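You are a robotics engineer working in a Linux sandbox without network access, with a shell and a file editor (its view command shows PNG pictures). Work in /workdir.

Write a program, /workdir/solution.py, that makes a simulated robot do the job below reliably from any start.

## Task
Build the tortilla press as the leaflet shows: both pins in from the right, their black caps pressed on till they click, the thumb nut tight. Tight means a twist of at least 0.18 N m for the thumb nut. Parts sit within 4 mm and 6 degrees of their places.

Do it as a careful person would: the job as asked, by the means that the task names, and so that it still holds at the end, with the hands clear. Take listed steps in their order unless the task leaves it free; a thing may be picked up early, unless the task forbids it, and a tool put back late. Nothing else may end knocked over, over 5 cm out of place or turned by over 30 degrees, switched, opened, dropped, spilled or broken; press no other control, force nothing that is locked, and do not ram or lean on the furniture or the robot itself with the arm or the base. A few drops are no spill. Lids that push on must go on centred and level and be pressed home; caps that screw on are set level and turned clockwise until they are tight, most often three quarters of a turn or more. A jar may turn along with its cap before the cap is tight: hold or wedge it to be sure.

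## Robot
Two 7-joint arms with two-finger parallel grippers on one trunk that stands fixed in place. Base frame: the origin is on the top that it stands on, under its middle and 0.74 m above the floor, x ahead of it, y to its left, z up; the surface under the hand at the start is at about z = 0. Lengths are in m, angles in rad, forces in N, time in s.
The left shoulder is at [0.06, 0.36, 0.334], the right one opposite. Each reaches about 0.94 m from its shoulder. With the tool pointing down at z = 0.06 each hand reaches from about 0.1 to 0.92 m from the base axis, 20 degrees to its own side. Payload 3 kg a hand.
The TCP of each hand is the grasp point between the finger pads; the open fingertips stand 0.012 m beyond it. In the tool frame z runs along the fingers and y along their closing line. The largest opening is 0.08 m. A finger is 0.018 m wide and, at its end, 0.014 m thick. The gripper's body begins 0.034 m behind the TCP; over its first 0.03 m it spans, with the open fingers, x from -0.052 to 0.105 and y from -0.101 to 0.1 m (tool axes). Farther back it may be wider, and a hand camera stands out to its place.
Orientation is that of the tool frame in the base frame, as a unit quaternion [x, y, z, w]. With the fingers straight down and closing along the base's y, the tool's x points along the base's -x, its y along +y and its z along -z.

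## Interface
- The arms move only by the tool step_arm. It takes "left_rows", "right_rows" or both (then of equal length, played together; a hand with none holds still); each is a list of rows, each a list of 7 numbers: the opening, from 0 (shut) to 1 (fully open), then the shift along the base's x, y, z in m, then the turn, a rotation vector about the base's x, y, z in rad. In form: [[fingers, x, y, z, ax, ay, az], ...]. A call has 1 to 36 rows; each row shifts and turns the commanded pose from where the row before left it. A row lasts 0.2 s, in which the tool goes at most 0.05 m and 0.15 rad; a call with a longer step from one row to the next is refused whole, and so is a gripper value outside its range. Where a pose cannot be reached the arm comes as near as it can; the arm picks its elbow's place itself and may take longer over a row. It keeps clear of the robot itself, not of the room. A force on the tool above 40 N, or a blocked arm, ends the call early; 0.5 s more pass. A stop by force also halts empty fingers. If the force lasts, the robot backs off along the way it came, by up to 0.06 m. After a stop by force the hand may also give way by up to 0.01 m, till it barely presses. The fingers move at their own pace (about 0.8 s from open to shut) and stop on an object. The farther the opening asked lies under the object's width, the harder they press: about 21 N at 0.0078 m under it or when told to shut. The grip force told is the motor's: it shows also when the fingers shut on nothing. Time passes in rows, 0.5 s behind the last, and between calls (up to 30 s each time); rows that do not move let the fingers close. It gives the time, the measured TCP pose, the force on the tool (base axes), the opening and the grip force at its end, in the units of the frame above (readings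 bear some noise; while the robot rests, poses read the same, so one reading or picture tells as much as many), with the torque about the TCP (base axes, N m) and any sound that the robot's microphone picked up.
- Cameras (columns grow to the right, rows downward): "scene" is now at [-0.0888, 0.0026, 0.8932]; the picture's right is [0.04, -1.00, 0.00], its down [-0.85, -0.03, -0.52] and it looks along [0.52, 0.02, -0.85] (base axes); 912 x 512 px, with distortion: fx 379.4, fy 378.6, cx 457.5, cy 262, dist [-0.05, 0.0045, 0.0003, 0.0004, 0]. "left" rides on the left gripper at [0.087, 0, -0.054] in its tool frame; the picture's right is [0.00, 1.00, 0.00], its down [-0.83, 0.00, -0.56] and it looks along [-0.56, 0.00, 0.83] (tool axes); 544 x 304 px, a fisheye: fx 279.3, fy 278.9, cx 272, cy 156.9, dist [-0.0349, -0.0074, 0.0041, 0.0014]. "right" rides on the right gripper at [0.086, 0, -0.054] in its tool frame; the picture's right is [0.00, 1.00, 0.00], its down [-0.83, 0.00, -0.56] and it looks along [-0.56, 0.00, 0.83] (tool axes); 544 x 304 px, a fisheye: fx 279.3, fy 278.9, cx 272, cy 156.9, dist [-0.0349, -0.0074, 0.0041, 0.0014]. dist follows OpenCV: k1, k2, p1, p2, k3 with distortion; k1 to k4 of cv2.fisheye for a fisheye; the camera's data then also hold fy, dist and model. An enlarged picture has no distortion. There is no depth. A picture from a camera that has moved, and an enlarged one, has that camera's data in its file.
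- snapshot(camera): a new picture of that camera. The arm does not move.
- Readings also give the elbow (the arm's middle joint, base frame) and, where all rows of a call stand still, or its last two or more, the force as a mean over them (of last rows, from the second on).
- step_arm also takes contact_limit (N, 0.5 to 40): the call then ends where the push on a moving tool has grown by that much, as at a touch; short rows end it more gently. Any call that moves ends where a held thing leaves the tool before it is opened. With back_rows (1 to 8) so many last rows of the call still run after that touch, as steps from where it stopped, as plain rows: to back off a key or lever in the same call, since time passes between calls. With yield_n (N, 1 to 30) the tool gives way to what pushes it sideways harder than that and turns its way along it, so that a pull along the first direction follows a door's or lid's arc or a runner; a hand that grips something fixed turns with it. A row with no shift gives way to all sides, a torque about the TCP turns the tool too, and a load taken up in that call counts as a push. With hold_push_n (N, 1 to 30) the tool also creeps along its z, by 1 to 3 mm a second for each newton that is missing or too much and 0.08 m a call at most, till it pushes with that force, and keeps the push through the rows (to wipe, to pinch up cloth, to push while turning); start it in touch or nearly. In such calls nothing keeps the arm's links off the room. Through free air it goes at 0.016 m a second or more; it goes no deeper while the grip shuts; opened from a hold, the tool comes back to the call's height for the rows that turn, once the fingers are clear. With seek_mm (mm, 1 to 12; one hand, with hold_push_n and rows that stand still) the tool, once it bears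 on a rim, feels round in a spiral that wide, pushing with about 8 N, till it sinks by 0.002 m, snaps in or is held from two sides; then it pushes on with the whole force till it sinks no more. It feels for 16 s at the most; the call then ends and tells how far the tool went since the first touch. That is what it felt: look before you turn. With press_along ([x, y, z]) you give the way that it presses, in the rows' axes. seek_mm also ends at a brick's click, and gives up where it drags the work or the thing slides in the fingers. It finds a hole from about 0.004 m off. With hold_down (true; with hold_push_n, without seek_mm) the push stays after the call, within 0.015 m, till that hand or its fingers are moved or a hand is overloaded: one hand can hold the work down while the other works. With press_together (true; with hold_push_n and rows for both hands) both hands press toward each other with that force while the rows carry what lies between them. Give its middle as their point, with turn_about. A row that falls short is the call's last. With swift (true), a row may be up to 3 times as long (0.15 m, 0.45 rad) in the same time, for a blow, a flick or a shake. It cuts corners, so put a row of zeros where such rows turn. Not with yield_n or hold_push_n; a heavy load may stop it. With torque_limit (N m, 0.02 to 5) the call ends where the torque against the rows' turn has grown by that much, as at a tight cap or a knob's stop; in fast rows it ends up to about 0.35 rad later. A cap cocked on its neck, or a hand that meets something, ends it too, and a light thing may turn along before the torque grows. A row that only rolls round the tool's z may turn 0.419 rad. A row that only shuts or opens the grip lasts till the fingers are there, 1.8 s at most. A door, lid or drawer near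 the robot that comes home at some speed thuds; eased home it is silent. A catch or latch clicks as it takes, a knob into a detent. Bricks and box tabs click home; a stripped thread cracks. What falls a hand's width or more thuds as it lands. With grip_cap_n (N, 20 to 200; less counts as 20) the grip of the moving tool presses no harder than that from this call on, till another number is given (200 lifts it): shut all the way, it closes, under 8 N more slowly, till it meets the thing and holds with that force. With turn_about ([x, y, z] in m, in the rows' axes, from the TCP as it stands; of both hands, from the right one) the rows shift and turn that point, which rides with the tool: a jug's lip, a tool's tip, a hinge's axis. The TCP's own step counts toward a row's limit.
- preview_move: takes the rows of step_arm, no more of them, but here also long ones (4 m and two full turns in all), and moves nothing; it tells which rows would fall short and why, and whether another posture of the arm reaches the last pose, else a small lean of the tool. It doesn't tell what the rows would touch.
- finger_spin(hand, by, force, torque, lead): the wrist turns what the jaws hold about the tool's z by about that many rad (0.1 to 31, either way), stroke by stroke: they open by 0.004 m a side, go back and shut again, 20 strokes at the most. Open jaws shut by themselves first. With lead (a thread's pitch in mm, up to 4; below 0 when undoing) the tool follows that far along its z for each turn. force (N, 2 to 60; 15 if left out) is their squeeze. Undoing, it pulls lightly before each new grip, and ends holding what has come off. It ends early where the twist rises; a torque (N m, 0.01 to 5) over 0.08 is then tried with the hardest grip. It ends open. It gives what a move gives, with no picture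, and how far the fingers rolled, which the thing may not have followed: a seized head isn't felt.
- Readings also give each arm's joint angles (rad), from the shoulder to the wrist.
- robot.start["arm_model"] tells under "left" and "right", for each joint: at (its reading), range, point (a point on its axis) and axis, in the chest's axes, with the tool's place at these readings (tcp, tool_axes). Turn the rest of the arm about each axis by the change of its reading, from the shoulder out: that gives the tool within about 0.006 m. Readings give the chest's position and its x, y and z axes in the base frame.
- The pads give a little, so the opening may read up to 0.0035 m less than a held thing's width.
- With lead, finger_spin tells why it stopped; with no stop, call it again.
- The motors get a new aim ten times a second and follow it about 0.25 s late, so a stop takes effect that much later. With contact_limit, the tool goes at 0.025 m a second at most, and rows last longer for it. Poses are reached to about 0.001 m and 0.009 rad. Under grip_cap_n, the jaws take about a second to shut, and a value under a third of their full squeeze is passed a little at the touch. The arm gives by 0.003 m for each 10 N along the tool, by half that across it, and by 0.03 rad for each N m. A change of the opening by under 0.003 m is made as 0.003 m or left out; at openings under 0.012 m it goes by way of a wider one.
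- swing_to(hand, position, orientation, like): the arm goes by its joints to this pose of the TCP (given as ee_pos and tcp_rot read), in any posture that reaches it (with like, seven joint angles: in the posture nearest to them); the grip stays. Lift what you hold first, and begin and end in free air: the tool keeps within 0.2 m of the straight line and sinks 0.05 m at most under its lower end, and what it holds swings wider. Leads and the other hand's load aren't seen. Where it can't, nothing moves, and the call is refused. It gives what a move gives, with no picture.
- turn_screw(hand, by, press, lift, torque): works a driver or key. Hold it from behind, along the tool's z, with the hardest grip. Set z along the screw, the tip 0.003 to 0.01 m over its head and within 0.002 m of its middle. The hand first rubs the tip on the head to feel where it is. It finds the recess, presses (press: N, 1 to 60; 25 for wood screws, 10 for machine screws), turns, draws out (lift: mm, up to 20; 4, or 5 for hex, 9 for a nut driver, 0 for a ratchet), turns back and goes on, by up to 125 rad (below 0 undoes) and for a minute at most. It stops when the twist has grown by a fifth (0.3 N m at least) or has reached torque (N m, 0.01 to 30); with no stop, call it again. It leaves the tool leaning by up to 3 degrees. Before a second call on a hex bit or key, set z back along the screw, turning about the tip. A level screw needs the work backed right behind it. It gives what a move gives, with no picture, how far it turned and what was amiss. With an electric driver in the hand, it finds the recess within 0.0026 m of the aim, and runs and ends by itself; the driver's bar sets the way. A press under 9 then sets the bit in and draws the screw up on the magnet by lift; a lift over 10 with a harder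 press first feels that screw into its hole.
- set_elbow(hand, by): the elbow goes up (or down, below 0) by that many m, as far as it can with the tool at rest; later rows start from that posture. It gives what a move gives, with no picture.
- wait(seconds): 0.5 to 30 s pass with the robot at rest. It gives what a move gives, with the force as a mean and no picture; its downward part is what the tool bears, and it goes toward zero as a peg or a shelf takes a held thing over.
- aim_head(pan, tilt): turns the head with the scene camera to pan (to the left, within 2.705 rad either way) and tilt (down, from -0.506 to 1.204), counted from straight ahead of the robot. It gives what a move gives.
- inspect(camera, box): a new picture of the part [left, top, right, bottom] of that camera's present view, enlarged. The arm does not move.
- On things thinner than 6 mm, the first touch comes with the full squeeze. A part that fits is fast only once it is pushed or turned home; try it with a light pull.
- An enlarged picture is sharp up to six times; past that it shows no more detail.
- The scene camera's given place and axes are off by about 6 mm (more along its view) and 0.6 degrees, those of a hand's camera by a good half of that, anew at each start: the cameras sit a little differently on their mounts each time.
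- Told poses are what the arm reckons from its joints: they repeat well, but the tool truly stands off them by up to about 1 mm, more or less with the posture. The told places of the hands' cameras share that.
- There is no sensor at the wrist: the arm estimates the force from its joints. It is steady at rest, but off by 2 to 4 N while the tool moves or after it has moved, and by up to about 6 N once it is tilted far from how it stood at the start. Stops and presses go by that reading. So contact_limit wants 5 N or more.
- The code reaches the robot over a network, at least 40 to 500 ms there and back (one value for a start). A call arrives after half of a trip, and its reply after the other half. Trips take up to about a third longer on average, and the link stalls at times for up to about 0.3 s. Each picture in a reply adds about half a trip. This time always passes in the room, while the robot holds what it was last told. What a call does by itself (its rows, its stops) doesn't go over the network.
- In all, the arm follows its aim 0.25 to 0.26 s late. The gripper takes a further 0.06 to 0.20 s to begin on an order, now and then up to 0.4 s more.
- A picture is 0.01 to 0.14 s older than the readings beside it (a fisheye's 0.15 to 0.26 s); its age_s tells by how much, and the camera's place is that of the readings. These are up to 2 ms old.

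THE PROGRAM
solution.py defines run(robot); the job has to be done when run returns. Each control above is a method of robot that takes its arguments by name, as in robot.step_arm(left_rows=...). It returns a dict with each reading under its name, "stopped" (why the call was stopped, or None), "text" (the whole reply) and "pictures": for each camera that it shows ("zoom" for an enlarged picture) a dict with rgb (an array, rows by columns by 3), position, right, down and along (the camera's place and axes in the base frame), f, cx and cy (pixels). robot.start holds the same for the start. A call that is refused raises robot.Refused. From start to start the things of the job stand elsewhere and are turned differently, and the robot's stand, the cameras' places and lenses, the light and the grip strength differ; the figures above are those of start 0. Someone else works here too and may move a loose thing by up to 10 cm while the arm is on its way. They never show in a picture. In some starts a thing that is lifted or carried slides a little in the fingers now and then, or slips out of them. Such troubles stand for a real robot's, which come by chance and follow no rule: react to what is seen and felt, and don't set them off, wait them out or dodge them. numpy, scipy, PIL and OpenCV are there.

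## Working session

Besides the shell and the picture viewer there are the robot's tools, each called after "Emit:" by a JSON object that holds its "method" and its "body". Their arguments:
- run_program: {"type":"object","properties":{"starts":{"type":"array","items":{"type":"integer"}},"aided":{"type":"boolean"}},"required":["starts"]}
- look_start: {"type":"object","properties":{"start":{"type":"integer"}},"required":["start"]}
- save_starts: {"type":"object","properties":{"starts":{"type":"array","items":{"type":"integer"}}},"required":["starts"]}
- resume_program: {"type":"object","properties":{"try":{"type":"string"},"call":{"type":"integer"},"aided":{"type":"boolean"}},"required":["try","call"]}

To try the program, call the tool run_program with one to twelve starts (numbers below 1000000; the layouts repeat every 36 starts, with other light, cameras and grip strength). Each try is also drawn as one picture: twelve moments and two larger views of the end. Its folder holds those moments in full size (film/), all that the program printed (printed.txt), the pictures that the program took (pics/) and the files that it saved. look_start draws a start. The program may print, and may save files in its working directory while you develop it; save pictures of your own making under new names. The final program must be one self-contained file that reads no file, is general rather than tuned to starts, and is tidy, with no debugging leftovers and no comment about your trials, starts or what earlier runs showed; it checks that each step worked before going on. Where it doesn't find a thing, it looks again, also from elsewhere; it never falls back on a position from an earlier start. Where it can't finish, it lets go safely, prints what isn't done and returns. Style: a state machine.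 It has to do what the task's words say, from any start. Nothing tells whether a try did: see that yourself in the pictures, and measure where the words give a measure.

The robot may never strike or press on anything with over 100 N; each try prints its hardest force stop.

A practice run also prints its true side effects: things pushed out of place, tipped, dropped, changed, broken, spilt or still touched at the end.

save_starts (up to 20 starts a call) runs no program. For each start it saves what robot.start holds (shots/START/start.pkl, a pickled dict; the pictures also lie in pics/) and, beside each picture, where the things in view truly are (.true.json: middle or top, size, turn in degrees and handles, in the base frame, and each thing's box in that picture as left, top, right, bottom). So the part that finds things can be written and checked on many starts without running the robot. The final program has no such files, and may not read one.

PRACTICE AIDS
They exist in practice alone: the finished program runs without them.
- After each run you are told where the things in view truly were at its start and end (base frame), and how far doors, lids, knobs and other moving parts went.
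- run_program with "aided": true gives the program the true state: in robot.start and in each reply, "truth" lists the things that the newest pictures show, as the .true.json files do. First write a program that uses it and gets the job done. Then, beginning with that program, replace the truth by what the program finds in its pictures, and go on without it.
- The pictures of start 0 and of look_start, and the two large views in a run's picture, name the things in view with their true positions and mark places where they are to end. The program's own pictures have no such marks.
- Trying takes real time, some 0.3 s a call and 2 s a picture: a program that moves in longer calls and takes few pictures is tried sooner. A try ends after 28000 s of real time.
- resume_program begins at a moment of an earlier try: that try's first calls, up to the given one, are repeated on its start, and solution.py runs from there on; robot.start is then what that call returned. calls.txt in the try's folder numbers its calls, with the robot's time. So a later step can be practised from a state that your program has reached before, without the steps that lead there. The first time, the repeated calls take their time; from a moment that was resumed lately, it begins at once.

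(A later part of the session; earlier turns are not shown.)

Emit:
{"method": "run_program", "body": {"starts": [78,79,80,81,82,83,84,85]}}

```text
start 78: the program ran to its end; ended at 1238 s after 618 calls; force stops 0; side effects: none; picture: runs/046_start78/film.png
truly, at the start (base frame, m): short post middle [0.729, -0.196, 0.012], turned -155.0 degrees; tall post middle [0.569, -0.206, 0.058], turned 93.0 degrees; short post middle [0.656, -0.038, 0.012], turned 77.0 degrees; tall post middle [0.566, -0.146, 0.058], turned 93.0 degrees; press plate middle [0.379, -0.307, 0.027], turned -79.0 degrees; dowel middle [0.21, 0.264, 0.018], turned 42.0 degrees; dowel middle [0.367, 0.285, 0.024], turned 14.0 degrees; pressure block middle [0.366, 0.147, 0.013], turned -179.0 degrees; press lever middle [0.5, 0.29, 0.038], turned -180.0 degrees; red grip middle [0.26, 0.283, 0.015], turned -82.0 degrees; long pin middle [0.62, 0.288, 0.022], turned 85.0 degrees; short pin middle [0.565, 0.256, 0.022], turned 89.0 degrees; thumb nut middle [0.33, 0.391, 0.012], turned 143.0 degrees; pin cap middle [0.618, -0.206, 0.015], turned 52.0 degrees; pin cap middle [0.635, -0.155, 0.015], turned 66.0 degrees; press base middle [0.48, 0.024, 0.016], turned 90.0 degrees
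truly, at the end (base frame, m): short post middle [0.579, -0.054, 0.037], turned -92.0 degrees; tall post middle [0.381, -0.001, 0.064], turned 88.0 degrees; short post middle [0.584, 0.082, 0.037], turned -92.0 degrees; tall post middle [0.383, 0.046, 0.064], turned 88.0 degrees; press plate middle [0.504, 0.016, 0.053], turned 88.0 degrees; dowel middle [0.21, 0.264, 0.018], turned 42.0 degrees; dowel middle [0.367, 0.285, 0.024], turned 14.0 degrees; pressure block middle [0.366, 0.147, 0.013], turned -179.0 degrees; press lever middle [0.5, 0.29, 0.038], turned -180.0 degrees; red grip middle [0.26, 0.283, 0.015], turned -82.0 degrees; long pin middle [0.585, 0.107, 0.041], turned 178.0 degrees; short pin middle [0.564, 0.257, 0.022], turned 180.0 degrees; thumb nut middle [0.33, 0.391, 0.012], turned 143.0 degrees; pin cap middle [0.618, -0.206, 0.015], turned 52.0 degrees; pin cap middle [0.635, -0.155, 0.015], turned 66.0 degrees; press base middle [0.48, 0.018, 0.016], turned 88.0 degrees
Trouble: injected long pin
Trouble: injected long pin
The long pin is not seen in its place
Trouble: the long pin is not where it was
Trouble: the long pin does not go in
Trouble: the long pin is not where it was
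Trouble: the long pin is not where it was
Trouble: the right hand cannot get behind the long pin
The long pin is not seen in its place
Trouble: the right hand cannot get behind the long pin
The long pin is not seen in its place
built 5

start 79: the program ran to its end; ended at 1640 s after 812 calls; force stops 0; side effects: none; picture: runs/046_start79/film.png
truly, at the start (base frame, m): short post middle [0.615, -0.291, 0.029], turned -166.0 degrees; tall post middle [0.565, -0.188, 0.058], turned 95.0 degrees; short post middle [0.625, -0.16, 0.029], turned 90.0 degrees; tall post middle [0.56, -0.128, 0.058], turned 95.0 degrees; press plate middle [0.357, -0.288, 0.027], turned 97.0 degrees; dowel middle [0.201, 0.277, 0.018], turned 152.0 degrees; dowel middle [0.442, 0.183, 0.024], turned 144.0 degrees; pressure block middle [0.437, 0.289, 0.013], turned 94.0 degrees; press lever middle [0.5, 0.29, 0.038], turned 180.0 degrees; red grip middle [0.342, 0.316, 0.021], turned 125.0 degrees; long pin middle [0.62, 0.288, 0.022], turned 70.0 degrees; short pin middle [0.565, 0.256, 0.022], turned 85.0 degrees; thumb nut middle [0.277, 0.377, 0.006], turned -77.0 degrees; pin cap middle [0.612, -0.367, 0.009], turned 2.0 degrees; pin cap middle [0.644, -0.217, 0.015], turned -87.0 degrees; post board middle [0.488, -0.225, 0.013], turned 95.0 degrees
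truly, at the end (base frame, m): short post middle [0.581, -0.047, 0.037], turned -91.0 degrees; tall post middle [0.382, 0.0, 0.064], turned 89.0 degrees; short post middle [0.583, 0.088, 0.037], turned 89.0 degrees; tall post middle [0.382, 0.047, 0.064], turned 89.0 degrees; press plate middle [0.504, 0.021, 0.053], turned 89.0 degrees; dowel middle [0.201, 0.277, 0.018], turned 152.0 degrees; dowel middle [0.442, 0.183, 0.024], turned 144.0 degrees; pressure block middle [0.437, 0.289, 0.013], turned 94.0 degrees; press lever middle [0.5, 0.29, 0.038], turned -180.0 degrees; red grip middle [0.342, 0.316, 0.021], turned 125.0 degrees; long pin middle [0.584, 0.193, 0.027], turned 34.0 degrees; short pin middle [0.566, 0.256, 0.022], turned 179.0 degrees; thumb nut middle [0.277, 0.377, 0.006], turned -77.0 degrees; pin cap middle [0.612, -0.367, 0.009], turned 2.0 degrees; pin cap middle [0.644, -0.217, 0.015], turned -87.0 degrees; pin board middle [0.49, 0.284, 0.012], turned 90.0 degrees
Trouble: injected long pin
The long pin is not seen in its place
Trouble: injected long pin
Trouble: the right hand fell short: None
Trouble: the right hand fell short: None
Trouble: the long pin is not to be found
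Trouble: the long pin is not to be found
Trouble: the long pin is not to be found
built 5

start 80: the program ran to its end; ended at 771 s after 519 calls; force stops 1, the hardest at 40 N; side effects: none; picture: runs/046_start80/film.png
truly, at the start (base frame, m): short post middle [0.72, -0.362, 0.012], turned 165.0 degrees; tall post middle [0.57, -0.196, 0.058], turned 90.0 degrees; short post middle [0.483, -0.14, 0.029], turned -160.0 degrees; tall post middle [0.57, -0.136, 0.058], turned 90.0 degrees; press plate middle [0.388, -0.316, 0.027], turned -42.0 degrees; dowel middle [0.398, 0.269, 0.024], turned 89.0 degrees; dowel middle [0.264, 0.271, 0.018], turned 121.0 degrees; pressure block middle [0.435, 0.254, 0.013], turned 90.0 degrees; press lever middle [0.5, 0.29, 0.038], turned -180.0 degrees; red grip middle [0.408, 0.153, 0.021], turned 159.0 degrees; long pin middle [0.62, 0.288, 0.022], turned 67.0 degrees; short pin middle [0.565, 0.256, 0.022], turned 84.0 degrees; thumb nut middle [0.276, 0.442, 0.006], turned -45.0 degrees; pin cap middle [0.609, -0.303, 0.015], turned -142.0 degrees; pin cap middle [0.675, -0.195, 0.009], turned -99.0 degrees; post board middle [0.49, -0.226, 0.013], turned 90.0 degrees
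truly, at the end (base frame, m): short post middle [0.573, 0.103, 0.035], turned -72.0 degrees; tall post middle [0.357, -0.001, 0.064], turned 84.0 degrees; short post middle [0.531, 0.232, 0.031], turned -72.0 degrees; tall post middle [0.361, 0.046, 0.064], turned 85.0 degrees; press plate middle [0.479, 0.144, 0.055], turned 108.0 degrees; dowel middle [0.453, 0.176, 0.078], turned 75.0 degrees; dowel middle [0.477, 0.104, 0.08], turned -105.0 degrees; pressure block middle [0.465, 0.013, 0.053], turned 73.0 degrees; press lever middle [0.5, 0.29, 0.038], turned -180.0 degrees; red grip middle [0.398, 0.187, 0.021], turned 104.0 degrees; long pin middle [0.553, 0.168, 0.038], turned 180.0 degrees; short pin middle [0.565, 0.256, 0.022], turned 99.0 degrees; thumb nut middle [0.276, 0.442, 0.006], turned -45.0 degrees; pin cap middle [0.609, -0.303, 0.015], turned -142.0 degrees; pin cap middle [0.58, 0.082, 0.041], turned -164.0 degrees; pin board middle [0.49, 0.284, 0.012], turned 90.0 degrees
Trouble: injected pressure block
The pressure block is not seen in its place
Trouble: the left arm was stopped on its way: stopped (left hand): the held thing left the tool; the commanded pose is now the measured one
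The press is not where it was
The press is not where it was
The pressure block is not seen in its place
Trouble: the right arm was stopped on its way: stopped (right hand): the force on the tool passed its limit at 40 N (the readings are from after the stop); the commanded pose is now the measured one
The press is not where it was
The press is not where it was
The press is not where it was
built 9

start 81: the program ran to its end; ended at 911 s after 501 calls; force stops 3, the hardest at 40 N; side effects: none; picture: runs/046_start81/film.png
truly, at the start (base frame, m): short post middle [0.631, -0.126, 0.029], turned -88.0 degrees; tall post middle [0.562, -0.206, 0.058], turned 92.0 degrees; short post middle [0.497, -0.115, 0.029], turned 50.0 degrees; tall post middle [0.559, -0.146, 0.058], turned 92.0 degrees; press plate middle [0.412, -0.278, 0.027], turned -89.0 degrees; dowel middle [0.425, 0.138, 0.018], turned 170.0 degrees; dowel middle [0.399, 0.131, 0.018], turned 103.0 degrees; pressure block middle [0.223, 0.326, 0.007], turned 27.0 degrees; press lever middle [0.5, 0.29, 0.038], turned 180.0 degrees; red grip middle [0.375, 0.276, 0.021], turned -133.0 degrees; long pin middle [0.62, 0.288, 0.022], turned 81.0 degrees; short pin middle [0.565, 0.256, 0.022], turned 87.0 degrees; thumb nut middle [0.354, 0.383, 0.012], turned 169.0 degrees; pin cap middle [0.619, -0.361, 0.015], turned 144.0 degrees; pin cap middle [0.611, -0.293, 0.015], turned 92.0 degrees; pin board middle [0.49, 0.284, 0.012], turned 90.0 degrees
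truly, at the end (base frame, m): short post middle [0.582, 0.091, 0.037], turned -90.0 degrees; tall post middle [0.382, 0.0, 0.064], turned 90.0 degrees; short post middle [0.582, -0.045, 0.037], turned 90.0 degrees; tall post middle [0.382, 0.047, 0.064], turned 90.0 degrees; press plate middle [0.504, 0.023, 0.053], turned 90.0 degrees; dowel middle [0.488, 0.061, 0.076], turned -165.0 degrees; dowel middle [0.487, -0.015, 0.076], turned 129.0 degrees; pressure block middle [0.488, 0.024, 0.081], turned 90.0 degrees; press lever middle [0.489, 0.19, 0.017], turned -98.0 degrees; red grip middle [0.375, 0.276, 0.021], turned -133.0 degrees; long pin middle [0.582, 0.023, 0.042], turned 91.0 degrees; short pin middle [0.565, 0.257, 0.022], turned 93.0 degrees; thumb nut middle [0.354, 0.383, 0.012], turned 169.0 degrees; pin cap middle [0.582, -0.067, 0.042], turned 0.0 degrees; pin cap middle [0.611, -0.293, 0.015], turned 92.0 degrees; pin board middle [0.49, 0.284, 0.012], turned 90.0 degrees
Trouble: injected pressure block
Trouble: injected lever
Trouble: there is no way to take the lever
Trouble: there is no way to take the lever
Trouble: there is no way to take the lever
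Trouble: there is no way to take the lever
built 10

start 82: the program ran to its end; ended at 1780 s after 922 calls; force stops 0; side effects: none; picture: runs/046_start82/film.png
truly, at the start (base frame, m): short post middle [0.654, -0.357, 0.029], turned -97.0 degrees; tall post middle [0.573, -0.218, 0.058], turned 90.0 degrees; short post middle [0.631, -0.12, 0.029], turned 97.0 degrees; tall post middle [0.574, -0.158, 0.058], turned 90.0 degrees; press plate middle [0.352, -0.318, 0.027], turned -92.0 degrees; dowel middle [0.415, 0.178, 0.024], turned -27.0 degrees; dowel middle [0.318, 0.227, 0.007], turned 128.0 degrees; pressure block middle [0.446, 0.245, 0.013], turned 93.0 degrees; press lever middle [0.509, 0.284, 0.038], turned -177.0 degrees; red grip middle [0.226, 0.336, 0.015], turned 89.0 degrees; long pin middle [0.629, 0.288, 0.022], turned 83.0 degrees; short pin middle [0.575, 0.254, 0.022], turned 90.0 degrees; thumb nut middle [0.378, 0.398, 0.012], turned -95.0 degrees; pin cap middle [0.613, -0.319, 0.015], turned 100.0 degrees; pin cap middle [0.655, -0.221, 0.015], turned 130.0 degrees; pin board middle [0.499, 0.278, 0.012], turned 93.0 degrees
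truly, at the end (base frame, m): short post middle [0.582, -0.044, 0.037], turned -90.0 degrees; tall post middle [0.382, 0.0, 0.064], turned 90.0 degrees; short post middle [0.582, 0.092, 0.037], turned 90.0 degrees; tall post middle [0.382, 0.047, 0.064], turned 90.0 degrees; press plate middle [0.504, 0.023, 0.053], turned 90.0 degrees; dowel middle [0.488, 0.061, 0.076], turned -33.0 degrees; dowel middle [0.488, -0.015, 0.076], turned -91.0 degrees; pressure block middle [0.487, 0.022, 0.081], turned 90.0 degrees; press lever middle [0.547, 0.111, 0.081], turned -155.0 degrees; red grip middle [0.226, 0.336, 0.015], turned 89.0 degrees; long pin middle [0.582, 0.023, 0.042], turned -180.0 degrees; short pin middle [0.576, 0.254, 0.022], turned 3.0 degrees; thumb nut middle [0.378, 0.398, 0.012], turned -95.0 degrees; pin cap middle [0.582, -0.067, 0.042], turned 0.0 degrees; pin cap middle [0.655, -0.221, 0.015], turned 130.0 degrees; pin board middle [0.499, 0.278, 0.012], turned 93.0 degrees
Trouble: injected long pin
The long pin is not seen in its place
Trouble: injected lever
The lever is not seen in its place
Trouble: the lever is not to be found
Trouble: the lever is not to be found
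Trouble: the lever is not to be found
built 10

start 83: the program ran to its end; ended at 1388 s after 779 calls; force stops 0; side effects: none; picture: runs/046_start83/film.png
truly, at the start (base frame, m): short post middle [0.645, -0.33, 0.029], turned 137.0 degrees; tall post middle [0.57, -0.196, 0.058], turned 90.0 degrees; short post middle [0.516, -0.11, 0.029], turned -111.0 degrees; tall post middle [0.57, -0.136, 0.058], turned 90.0 degrees; press plate middle [0.375, -0.318, 0.027], turned 18.0 degrees; dowel middle [0.396, 0.127, 0.012], turned 145.0 degrees; dowel middle [0.345, 0.171, 0.024], turned 124.0 degrees; pressure block middle [0.435, 0.254, 0.013], turned 90.0 degrees; press lever middle [0.5, 0.29, 0.038], turned -180.0 degrees; red grip middle [0.301, 0.365, 0.015], turned 120.0 degrees; long pin middle [0.62, 0.288, 0.022], turned 67.0 degrees; short pin middle [0.565, 0.256, 0.022], turned 84.0 degrees; thumb nut middle [0.427, 0.449, 0.006], turned 52.0 degrees; pin cap middle [0.667, -0.251, 0.009], turned -131.0 degrees; pin cap middle [0.623, -0.126, 0.015], turned 69.0 degrees; press base middle [0.48, 0.024, 0.016], turned 90.0 degrees
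truly, at the end (base frame, m): short post middle [0.582, -0.045, 0.037], turned 90.0 degrees; tall post middle [0.382, 0.001, 0.064], turned 90.0 degrees; short post middle [0.582, 0.091, 0.037], turned -90.0 degrees; tall post middle [0.382, 0.048, 0.064], turned 90.0 degrees; press plate middle [0.505, 0.023, 0.053], turned 90.0 degrees; dowel middle [0.489, -0.015, 0.076], turned -44.0 degrees; dowel middle [0.489, 0.061, 0.076], turned 121.0 degrees; pressure block middle [0.489, 0.023, 0.081], turned 90.0 degrees; press lever middle [0.486, 0.024, 0.12], turned 89.0 degrees; red grip middle [0.588, 0.023, 0.125], turned -118.0 degrees; long pin middle [0.582, 0.023, 0.042], turned 84.0 degrees; short pin middle [0.382, 0.025, 0.099], turned 4.0 degrees; thumb nut middle [0.588, 0.023, 0.146], turned -19.0 degrees; pin cap middle [0.382, -0.02, 0.099], turned 0.0 degrees; pin cap middle [0.582, -0.067, 0.042], turned 180.0 degrees; pin board middle [0.49, 0.284, 0.012], turned 90.0 degrees
Trouble: injected plate
Trouble: injected cap of the long pin
Trouble: the cap of the short pin is not where it was
Trouble: injected cap of the short pin
Trouble: injected red grip
Trouble: injected thumb nut
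built 15

start 84: the program ran to its end; ended at 1591 s after 751 calls; force stops 0; side effects: none; picture: runs/046_start84/film.png
truly, at the start (base frame, m): short post middle [0.619, -0.089, 0.013], turned -154.0 degrees; tall post middle [0.56, -0.246, 0.058], turned 91.0 degrees; short post middle [0.561, -0.306, 0.031], turned 91.0 degrees; tall post middle [0.559, -0.186, 0.058], turned 91.0 degrees; press plate middle [0.407, -0.239, 0.027], turned 5.0 degrees; dowel middle [0.318, 0.213, 0.018], turned 36.0 degrees; dowel middle [0.22, 0.262, 0.018], turned 141.0 degrees; pressure block middle [0.434, 0.282, 0.013], turned 113.0 degrees; press lever middle [0.514, 0.153, 0.038], turned -98.0 degrees; red grip middle [0.327, 0.357, 0.021], turned 66.0 degrees; long pin middle [0.62, 0.288, 0.022], turned 78.0 degrees; short pin middle [0.565, 0.256, 0.022], turned 88.0 degrees; thumb nut middle [0.347, 0.41, 0.012], turned 122.0 degrees; pin cap middle [0.626, -0.273, 0.015], turned 6.0 degrees; pin cap middle [0.643, -0.18, 0.015], turned 148.0 degrees; press base middle [0.48, 0.024, 0.016], turned 90.0 degrees
truly, at the end (base frame, m): short post middle [0.582, 0.092, 0.037], turned -90.0 degrees; tall post middle [0.382, 0.001, 0.064], turned 90.0 degrees; short post middle [0.582, -0.044, 0.037], turned 90.0 degrees; tall post middle [0.382, 0.048, 0.064], turned 90.0 degrees; press plate middle [0.504, 0.023, 0.053], turned 90.0 degrees; dowel middle [0.488, 0.061, 0.076], turned 65.0 degrees; dowel middle [0.488, -0.015, 0.076], turned 7.0 degrees; pressure block middle [0.488, 0.024, 0.081], turned 90.0 degrees; press lever middle [0.486, 0.025, 0.12], turned 90.0 degrees; red grip middle [0.588, 0.025, 0.125], turned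 -72.0 degrees; long pin middle [0.582, 0.023, 0.042], turned 85.0 degrees; short pin middle [0.382, 0.025, 0.099], turned 4.0 degrees; thumb nut middle [0.588, 0.025, 0.146], turned 43.0 degrees; pin cap middle [0.582, -0.067, 0.042], turned 180.0 degrees; pin cap middle [0.382, -0.02, 0.099], turned 180.0 degrees; pin board middle [0.49, 0.284, 0.012], turned 90.0 degrees
Trouble: injected plate
The plate is not seen in its place
Trouble: injected plate
The plate is not seen in its place
Trouble: swing_to was refused: it found no way there; nothing moved
Trouble: injected thumb nut
built 15

start 85: the program ran to its end; ended at 1983 s after 1081 calls; force stops 0; side effects: none; picture: runs/046_start85/film.png
truly, at the start (base frame, m): short post middle [0.455, -0.345, 0.029], turned 15.0 degrees; tall post middle [0.564, -0.2, 0.058], turned 90.0 degrees; short post middle [0.612, -0.252, 0.029], turned -29.0 degrees; tall post middle [0.564, -0.14, 0.058], turned 90.0 degrees; press plate middle [0.418, -0.192, 0.027], turned -176.0 degrees; dowel middle [0.299, 0.307, 0.005], turned 89.0 degrees; dowel middle [0.361, 0.294, 0.024], turned -70.0 degrees; pressure block middle [0.433, 0.278, 0.013], turned -106.0 degrees; press lever middle [0.495, 0.282, 0.038], turned -177.0 degrees; red grip middle [0.431, 0.183, 0.021], turned -26.0 degrees; long pin middle [0.614, 0.286, 0.022], turned 71.0 degrees; short pin middle [0.561, 0.252, 0.022], turned 87.0 degrees; thumb nut middle [0.391, 0.451, 0.006], turned 19.0 degrees; pin cap middle [0.647, -0.381, 0.009], turned -174.0 degrees; pin cap middle [0.621, -0.178, 0.015], turned -75.0 degrees; pin board middle [0.485, 0.276, 0.012], turned 93.0 degrees
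truly, at the end (base frame, m): short post middle [0.582, -0.044, 0.037], turned 90.0 degrees; tall post middle [0.382, 0.0, 0.064], turned 90.0 degrees; short post middle [0.582, 0.091, 0.037], turned 90.0 degrees; tall post middle [0.382, 0.048, 0.064], turned -90.0 degrees; press plate middle [0.504, 0.023, 0.053], turned 90.0 degrees; dowel middle [0.488, -0.014, 0.076], turned 44.0 degrees; dowel middle [0.488, 0.062, 0.076], turned 93.0 degrees; pressure block middle [0.54, 0.178, 0.021], turned 88.0 degrees; press lever middle [0.494, 0.282, 0.038], turned -177.0 degrees; red grip middle [0.431, 0.183, 0.021], turned -26.0 degrees; long pin middle [0.582, 0.023, 0.042], turned 90.0 degrees; short pin middle [0.561, 0.252, 0.022], turned 91.0 degrees; thumb nut middle [0.391, 0.451, 0.006], turned 19.0 degrees; pin cap middle [0.582, -0.067, 0.042], turned -180.0 degrees; pin cap middle [0.621, -0.178, 0.015], turned -75.0 degrees; pin board middle [0.485, 0.276, 0.012], turned 93.0 degrees
Trouble: injected left tall post
Trouble: injected left short post
Trouble: injected right short post
Trouble: injected left dowel
Trouble: swing_to was refused: it found no way there; nothing moved
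Trouble: injected pressure block
Trouble: the pressure block is not where it was
Trouble: the pressure block is not to be found
Trouble: the pressure block is not to be found
Trouble: the pressure block is not to be found
built 9
```

```bash
cd /workdir; wc -l src/*.py; cat lg.sh; ls runs | tail -12
```

```text
   328 src/10_geometry.py
   242 src/20_parts.py
   191 src/30_fit.py
    74 src/35_world.py
   477 src/40_find.py
   111 src/50_arm.py
   380 src/60_motion.py
   374 src/70_grasps.py
   177 src/80_survey.py
   131 src/85_sight.py
   568 src/90_job.py
  3053 total
#!/bin/sh
# lg.sh run_start [from-pattern] [n] [width]
d=$(ls -d /workdir/runs/$1 /workdir/runs/$1_* /workdir/runs/${1%_*}_start${1#*_} 2>/dev/null | tail -1); sed -n "/${2:-.}/,\$p" $d/log.txt | grep -v "^  #.*swing_to\|^  #.* wait" | sed 's/ real [0-9]* cpu [0-9]*//; s/  */ /g; s/\[ /[/g; s/stopped in row//' | cut -c1-${4:-165} | head -${3:-90}
045_start74
045_start75
045_start76
045_start77
046_start78
046_start79
046_start80
046_start81
046_start82
046_start83
046_start84
046_start85
```

```bash
cd /workdir; ./lg.sh 046_80 "INJECT" 120 200
```

```text
INJECT drop pressure block [485.6 79.8 292.3]
 #346 t510 l 1r [0. 0. 0.] -> [485.1 79.4 303.1] F[0.2 0.8 0.3] w39.0 
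 heard: thud
 #347 t511 l 1r [0. 0. 0.] -> [485.1 79.4 303.1] F[0.2 0.8 0.3] w0.0 G17 
PRINT Trouble: injected pressure block
== #347 recover [pressure block]
== #347 verify [pressure block]
 register 0.76 300/406 661/852 d [0.7 0.8 0.4] [-0. 0. 0.1] at [479.8 24. 0.3] head [0. 0.3 -0. ]
 confirm plate 0.80 0.81/0.81/0.5 0.79/0.33/0.8 off [0. -0.5 0.2] [-0.3 0.2 -0.4]
 confirm pressure block 0.17 0.25/0.10/0.9 0.28/0.04/0.9 off [0.2 -0.2 0. ] [0. 0. 0.]
 register 0.79 323/420 664/826 d [-0.3 -1.4 -0.2] [0. -0. -0.] at [479.5 22.6 0.1] head [-0.2 -1.2 -0.3]
 confirm plate 0.72 0.80/0.45/0.5 0.81/0.36/0.7 off [0.3 -0.6 -0.3] [-0.1 -0.3 -0.3]
 confirm pressure block 0.12 0.15/0.08/0.9 0.33/0.04/0.9 off [0.1 -0.4 -0. ] [0. 0. 0.]
 register 0.78 272/353 272/338 d [-0.5 0.3 0.1] [-0. 0. -0.1] at [479. 22.9 0.2] head [-0.6 -0.9 -0.4]
 confirm plate 0.64 0.79/0.32/0.6 0.78/0.31/0.4 off [-0.1 -0.4 0.1] [0.1 0.2 -0.2]
 confirm pressure block 0.18 0.22/0.06/0.9 0.45/0.14/0.1 off [0. -0.5 0. ] [0. 0. 0.]
PRINT The pressure block is not seen in its place
== #357 search [pressure block]
 resight block False 0.95 d [0. 0. 0.] [0. 0. 0.] at [485.6 79.9 81. ] [0. 0.01 1. ]
 find 2s block 0.86 [530 135 11] 
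== #363 choose [pressure block]
 plan block [529.8 135.2 11.1] 6s None
== #363 drag [pressure block]
 #364 t547 l 1r [0. 0. 0.] -> [508.2 136.7 258.5] F[0.2 0.6 0.2] w0.0 G17 
 #367 t555 l 6r [0. 0. -40.] -> [529.7 135.4 40. ] F[0.2 -0.3 0. ] w0.0 G18 
 #368 t557 l 6r [0. 0. -10.] {'contact_limit': 5} -> [530.3 134.4 32.1] F[-0.6 0.1 1. ] w0.0 G17 STOP
  6 (left hand): touch
 #369 t558 l 1r [0. 0. -1.6] -> [530.3 135. 32.2] F[0.6 0.6 4.6] w0.0 G17 
 #370 t560 l 9r [33.8 9.1 0. ] {'contact_limit': 16} -> [563.8 144. 31.3] F[-1.7 -1.4 6.1] w0.0 G17 
 #371 t562 l 7r [0.2 0. 60. ] -> [563.9 144.5 90.2] F[0.2 0.6 0.4] w0.0 G17 
== #371 search [pressure block]
 resight block False 0.86 d [0. 0. 0.] [0. 0. 0.] at [563.6 144.2 11.1] [-0. -0.28 0.96]
 find 3s MISSING ['block'] leads block 0.67 [543 127 12] block 0.60 [545 123 26] block 0.50 [547 128 25]
 find 6s block 0.85 [544 129 10] 
== #377 choose [pressure block]
 plan block [543.6 129.3 9.8] 5s None
== #377 drag [pressure block]
 #378 t579 l 1r [0. 0. 0.] -> [586.2 201. 188.4] F[0.5 -0.4 0.5] w0.0 G17 
 #381 t584 l 6r [0. 0. -40.] -> [543.6 129.4 36.6] F[1. -0.1 0.5] w0.0 G17 
 #382 t586 l 6r [0. 0. -10.] {'contact_limit': 5} -> [543.9 129.3 30.8] F[-0.4 -0.3 1.3] w0.0 G17 STOP
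  6 (left hand): touch
 #383 t587 l 1r [0. 0. -1.6] -> [544.1 129.1 30.6] F[-1. -0.4 4.9] w0.0 G17 
 #384 t588 l 9r [30.3 17.5 0. ] {'contact_limit': 16} -> [547.6 131.7 29.5] F[-0.7 0.4 -0.2] w0.0 G18 STOP
  3 (left hand): touch
 #385 t590 l 7r [0. -0.2 60. ] -> [547.3 131.2 88.9] F[1. 0.3 -0.1] w0.0 G17 
== #385 search [pressure block]
 resight block False 0.85 d [0. 0. 0.] [0. 0. 0.] at [574. 146.8 9.8] [-0. -0.22 0.97]
 find 2s block 0.80 [546 126 7] 
== #391 choose [pressure block]
 plan block [546.2 125.8 6.6] 2s None
== #391 drag [pressure block]
 #392 t602 l 1r [0. 0. 0.] -> [531.4 103.1 186.8] F[0.9 0.9 0.2] w0.0 G17 
 #395 t607 l 6r [0. 0. -40.] -> [491.9 130. 38.4] F[0.2 1.7 0.3] w0.0 G17 
 #396 t609 l 6r [0. 0. -10.] {'contact_limit': 5} -> [491.8 129.5 31.6] F[-0.5 1.3 1.3] w0.0 G18 STOP
  6 (left hand): touch
 #397 t610 l 1r [0. 0. -1.6] -> [491.8 129.5 31.6] F[-1.5 1.8 4.2] w0.0 G17 
 #398 t612 l 9r [35. 0. 0.] {'contact_limit': 16} -> [526.3 129.9 31.2] F[-2.6 0.6 5.2] w0.0 G17 
 #399 t614 l 7r [30.1 0. 51.9] -> [557. 130.1 81.4] F[-0.7 0.3 -0.6] w0.0 G17 
== #399 search [pressure block]
 resight block True 0.72 d [-0.4 0.3 0.3] [-0.3 -0.2 0. ] at [580.8 126. 6.8] [0. -0. 1.]
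== #405 choose [pressure block]
 plan block [580.8 126. 6.8] 3s left 3.3 g 1.5 (0, 1, 180, 2) pick 1.3/0 place 0.4/0 
== #405 approach [pressure block]
 #406 t627 l 1r [0. 0. 0.] -> [624. 170. 183.8] F[0.8 -0.2 -0.9] w43.7 
 resight block True 0.97 d [-0.9 0.4 0. ] [-0. 0. -0.2] at [579.9 126.4 6.9] [0. 0. 1.]
 #410 t634 l 5r [-0.9 0.3 -30. ] -> [628.1 126.9 49. ] F[0.6 0.6 0.5] w43.7 
 resight block True 0.96 d [0.1 -0. 0.1] [-0. 0. 0.] at [580. 126.4 7. ] [0. 0. 1.]
== #411 grasp [pressure block]
 #412 t637 l 4r [0.1 0. -29.9] {'contact_limit': 8} -> [628. 126.8 19.7] F[0.1 -0.1 1. ] w43.7 
 #413 t638 l 1r [0. 0. 0.] -> [628. 126.8 19.7] F[0.1 -0.1 1.1] w27.3 G22 
 #414 t640 l 5r [0. 0. 44.] -> [627.8 127. 63.1] F[1.2 0.6 -4.3] w27.3 G22 
== #414 carry [pressure block]
 load True 0.89 d [-0.1 0.3 -0.1] [0.1 -0.4 -0.4]
 stopped (left hand): the held thing left the tool; the commanded pose is now the measured one
PRINT Trouble: the left arm was stopped on its way: stopped (left hand): the held thing left the tool; the commanded pose is now the measured one
== #417 recover [pressure block]
== #417 verify [pressure block]
 register 0.56 86/222 256/392 d [-0.1 1.7 0.1] [0. 0. -0.] at [478.9 24.5 0.3] head [-0.8 0.8 -0.4]
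 confirm plate 0.47 0.27/0.74/0.4 0.41/0.41/0.4 off [0. 0. 0.] [0. 0. 0.]
 confirm pressure block 0.27 0.19/0.27/0.8 0.24/0.21/0.3 off [0. -0. 0.] [0. 0. 0.]
 register 0.48 140/420 457/824 d [0.6 -1.2 -0. ] [-0. -0. -0.2] at [479.5 23.4 0.2] head [-0.3 -0.1 -0.2]
== #423 find_press [pressure block]
PRINT The press is not where it was
 register 0.57 [] 467/822 d [0.4 0. -0.2] [0. -0. -0.1] at [480. 23.4 0.1] head [-0. -0. -0.1]
== #426 verify [pressure block]
 register 0.52 231/516 462/824 d [-0.2 -0.6 0.1] [0. 0.1 0.1] at [479.8 22.8 0.2] head [-0.1 -0.7 -0.2]
 confirm plate 0.41 0.29/0.69/0.7 0.35/0.51/0.7 off [0. 0. 0.] [0. 0. 0.]
 confirm pressure block 0.13 0.13/0.18/0.8 0.22/0.08/0.9 off [0. 0. 0.] [0. 0. 0.]
 register 0.50 109/337 249/384 d [-1.6 -0.3 0. ] [-0. -0. -0.4] at [478.2 22.5 0.2] head [-1.3 -0.5 -0.7]
== #432 find_press [pressure block]
PRINT The press is not where it was
 register 0.56 [] 461/824 d [1.6 0.9 -0.1] [0. -0. 0.3] at [479.8 23.3 0.1] head [-0.1 -0.1 -0.2]
== #435 verify [pressure block]
 register 0.50 216/516 459/824 d [-0.2 -0.2 -0. ] [0. 0. 0.1] at [479.7 23.1 0.1] head [-0.2 -0.3 -0.2]
 confirm plate 0.38 0.27/0.65/0.6 0.34/0.51/0.7 off [0. 0. 0.] [0. 0. 0.]
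 confirm pressure block 0.12 0.13/0.16/0.8 0.22/0.07/0.9 off [-0. 0. 0.] [0. 0. 0.]
 register 0.51 107/339 252/374 d [-1.7 -0.7 0.2] [-0. -0. -0.3] at [477.9 22.4 0.3] head [-1.5 -0.6 -0.7]
 confirm plate 0.37 0.28/0.37/0.6 0.45/0.44/0.4 off [0. 0. 0.] [0. 0. 0.]
 confirm pressure block 0.16 0.21/0.06/0.9 0.17/0.17/0.1 off [0. 0. 0.] [0. 0. 0.]
 register 0.51 177/442 458/816 d [1.5 0.2 -0.4] [0. 0. 0.3] at [479.4 22.6 -0.1] head [-0.5 -0.8 -0.4]
 confirm plate 0.39 0.20/0.47/0.6 0.35/0.51/0.7 off [0. 0. 0.] [0. 0. 0.]
 confirm pressure block 0.20 0.22/0.32/0.9 0.21/0.07/0.9 off [0. 0. 0.] [0. 0. 0.]
PRINT The pressure block is not seen in its place
== #445 search [pressure block]
 resight block False 0.89 d [0. 0. 0.] [0. 0. 0.] at [487.8 22.7 81.2] [0. -0. 1.]
 find 0s MISSING ['block'] leads
 find 8s MISSING ['block'] leads block 0.37 [468 96 87] block 0.35 [510 94 88] block 0.35 [476 96 88]
 find 4s block 0.79 [579 -81 8] 
== #462 choose [pressure block]
 plan block [578.8 -80.8 8. ] 6s right 3.4 g 1.5 (0, 1, 180, 2) pick 1.4/2 place 0.5/0 
== #462 approach [pressure block]
 #463 t710 r 1r [0. 0. 0.] -> [419.9 -359.6 419.6] F[0.3 0.4 -1.8] w44.3 
 resight block True 0.96 d [0.2 0.2 -0.9] [-1.9 0.4 0.2] at [578.9 -80.6 7. ] [0. -0. 1.]
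 #467 t716 r 6r [0.6 2.8 -31.2] -> [627.2 -81. 49.7] F[-0.4 0.3 0.2] w44.3 
 resight block True 0.96 d [0. 0. 0.3] [-0. -0. 0.1] at [579. -80.6 7.3] [-0. 0. 1.]
== #468 grasp [pressure block]
 #469 t719 r 4r [0.1 0. -29.7] {'contact_limit': 8} -> [627.4 -80.8 20.2] F[0.8 1.9 1.6] w44.3 
 #470 t720 r 1r [0. 0. 0.] -> [627.4 -80.9 20.2] F[0.9 1.9 1.8] w27.5 G22 
 #471 t722 r 5r [0. 0. 44.] -> [627.1 -81.1 62.8] F[-0.8 3. -2.4] w27.5 G22 
== #471 carry [pressure block]
```

```bash
cd /workdir; ls runs/046_start80 runs/046_start80/film | head -40; grep -n "^  #41[0-9]\|^  #40[5-9]" runs/046_start80/log.txt | cut -c1-220; cat ov.py | head -30
```

```text
runs/046_start80:
calls.txt
ck
film
film.png
fits
log.txt
ov
pics
printed.txt
solution.py

runs/046_start80/film:
00_0s.png
01_24s.png
02_85s.png
03_118s.png
04_149s.png
05_185s.png
06_245s.png
07_309s.png
08_387s.png
09_482s.png
10_637s.png
11_771s.png
467:  #406 t627 l 1r [0. 0. 0.]  -> [624.  170.  183.8] F[ 0.8 -0.2 -0.9] w43.7 
468:  #407 t631 l swing_to  -> [628.  126.6  79.1] F[-0.2  1.4 -0.9] w43.7 
470:  #410 t634 l 5r [ -0.9   0.3 -30. ]  -> [628.1 126.9  49. ] F[0.6 0.6 0.5] w43.7 
473:  #412 t637 l 4r [  0.1   0.  -29.9] {'contact_limit': 8} -> [628.  126.8  19.7] F[ 0.1 -0.1  1. ] w43.7 
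474:  #413 t638 l 1r [0. 0. 0.]  -> [628.  126.8  19.7] F[ 0.1 -0.1  1.1] w27.3 G22 
475:  #414 t640 l 5r [ 0.  0. 44.]  -> [627.8 127.   63.1] F[ 1.2  0.6 -4.3] w27.3 G22 
478:  #416 t642 l swing_to  -> [565.3  42.  311.3] F[0.5 0.  0.2] w27.2 G22 
479:  #417 t644 l swing_to  -> [486.  -25.7 157. ] F[ 0.9  0.1 -0.1] w0.0 G16 STOP
import sys,glob
from PIL import Image, ImageDraw
run,cols,size=sys.argv[1],int(sys.argv[2]),int(sys.argv[3])
d=sorted(glob.glob("/workdir/runs/"+(run.replace("_","_start") if "_" in run else run+"*")))[-1]
fs=[]
for a in sys.argv[4:]:
    if a[0]=='p': fs+=sorted(glob.glob(f'{d}/pics/{int(a[1:]):03}_*.png'))
    elif a[0]=='f': fs+=sorted(glob.glob(f'{d}/film/{a[1:]}*'))
    else:
        n,_,t=a.partition('_'); fs+=sorted(glob.glob(f'{d}/ov/{int(n):04}_{t}*'))
ims=[Image.open(f).convert('RGB') for f in fs]
h=max(int(size*i.size[1]/i.size[0]) for i in ims)
im=Image.new('RGB',(cols*size,h*((len(fs)+cols-1)//cols)))
for i,(a,f) in enumerate(zip(ims,fs)):
    a=a.resize((size,int(size*a.size[1]/a.size[0])),Image.LANCZOS)
    if '/pics/' in f: a=a.point(lambda v:int(255*(v/255)**.7))
    ImageDraw.Draw(a).text((3,3),f.split('/')[-1][:-4],fill='yellow')
    im.paste(a,(size*(i%cols),h*(i//cols)))
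im.save('/workdir/v/a.png'); print(im.size,[i.size for i in ims])
```

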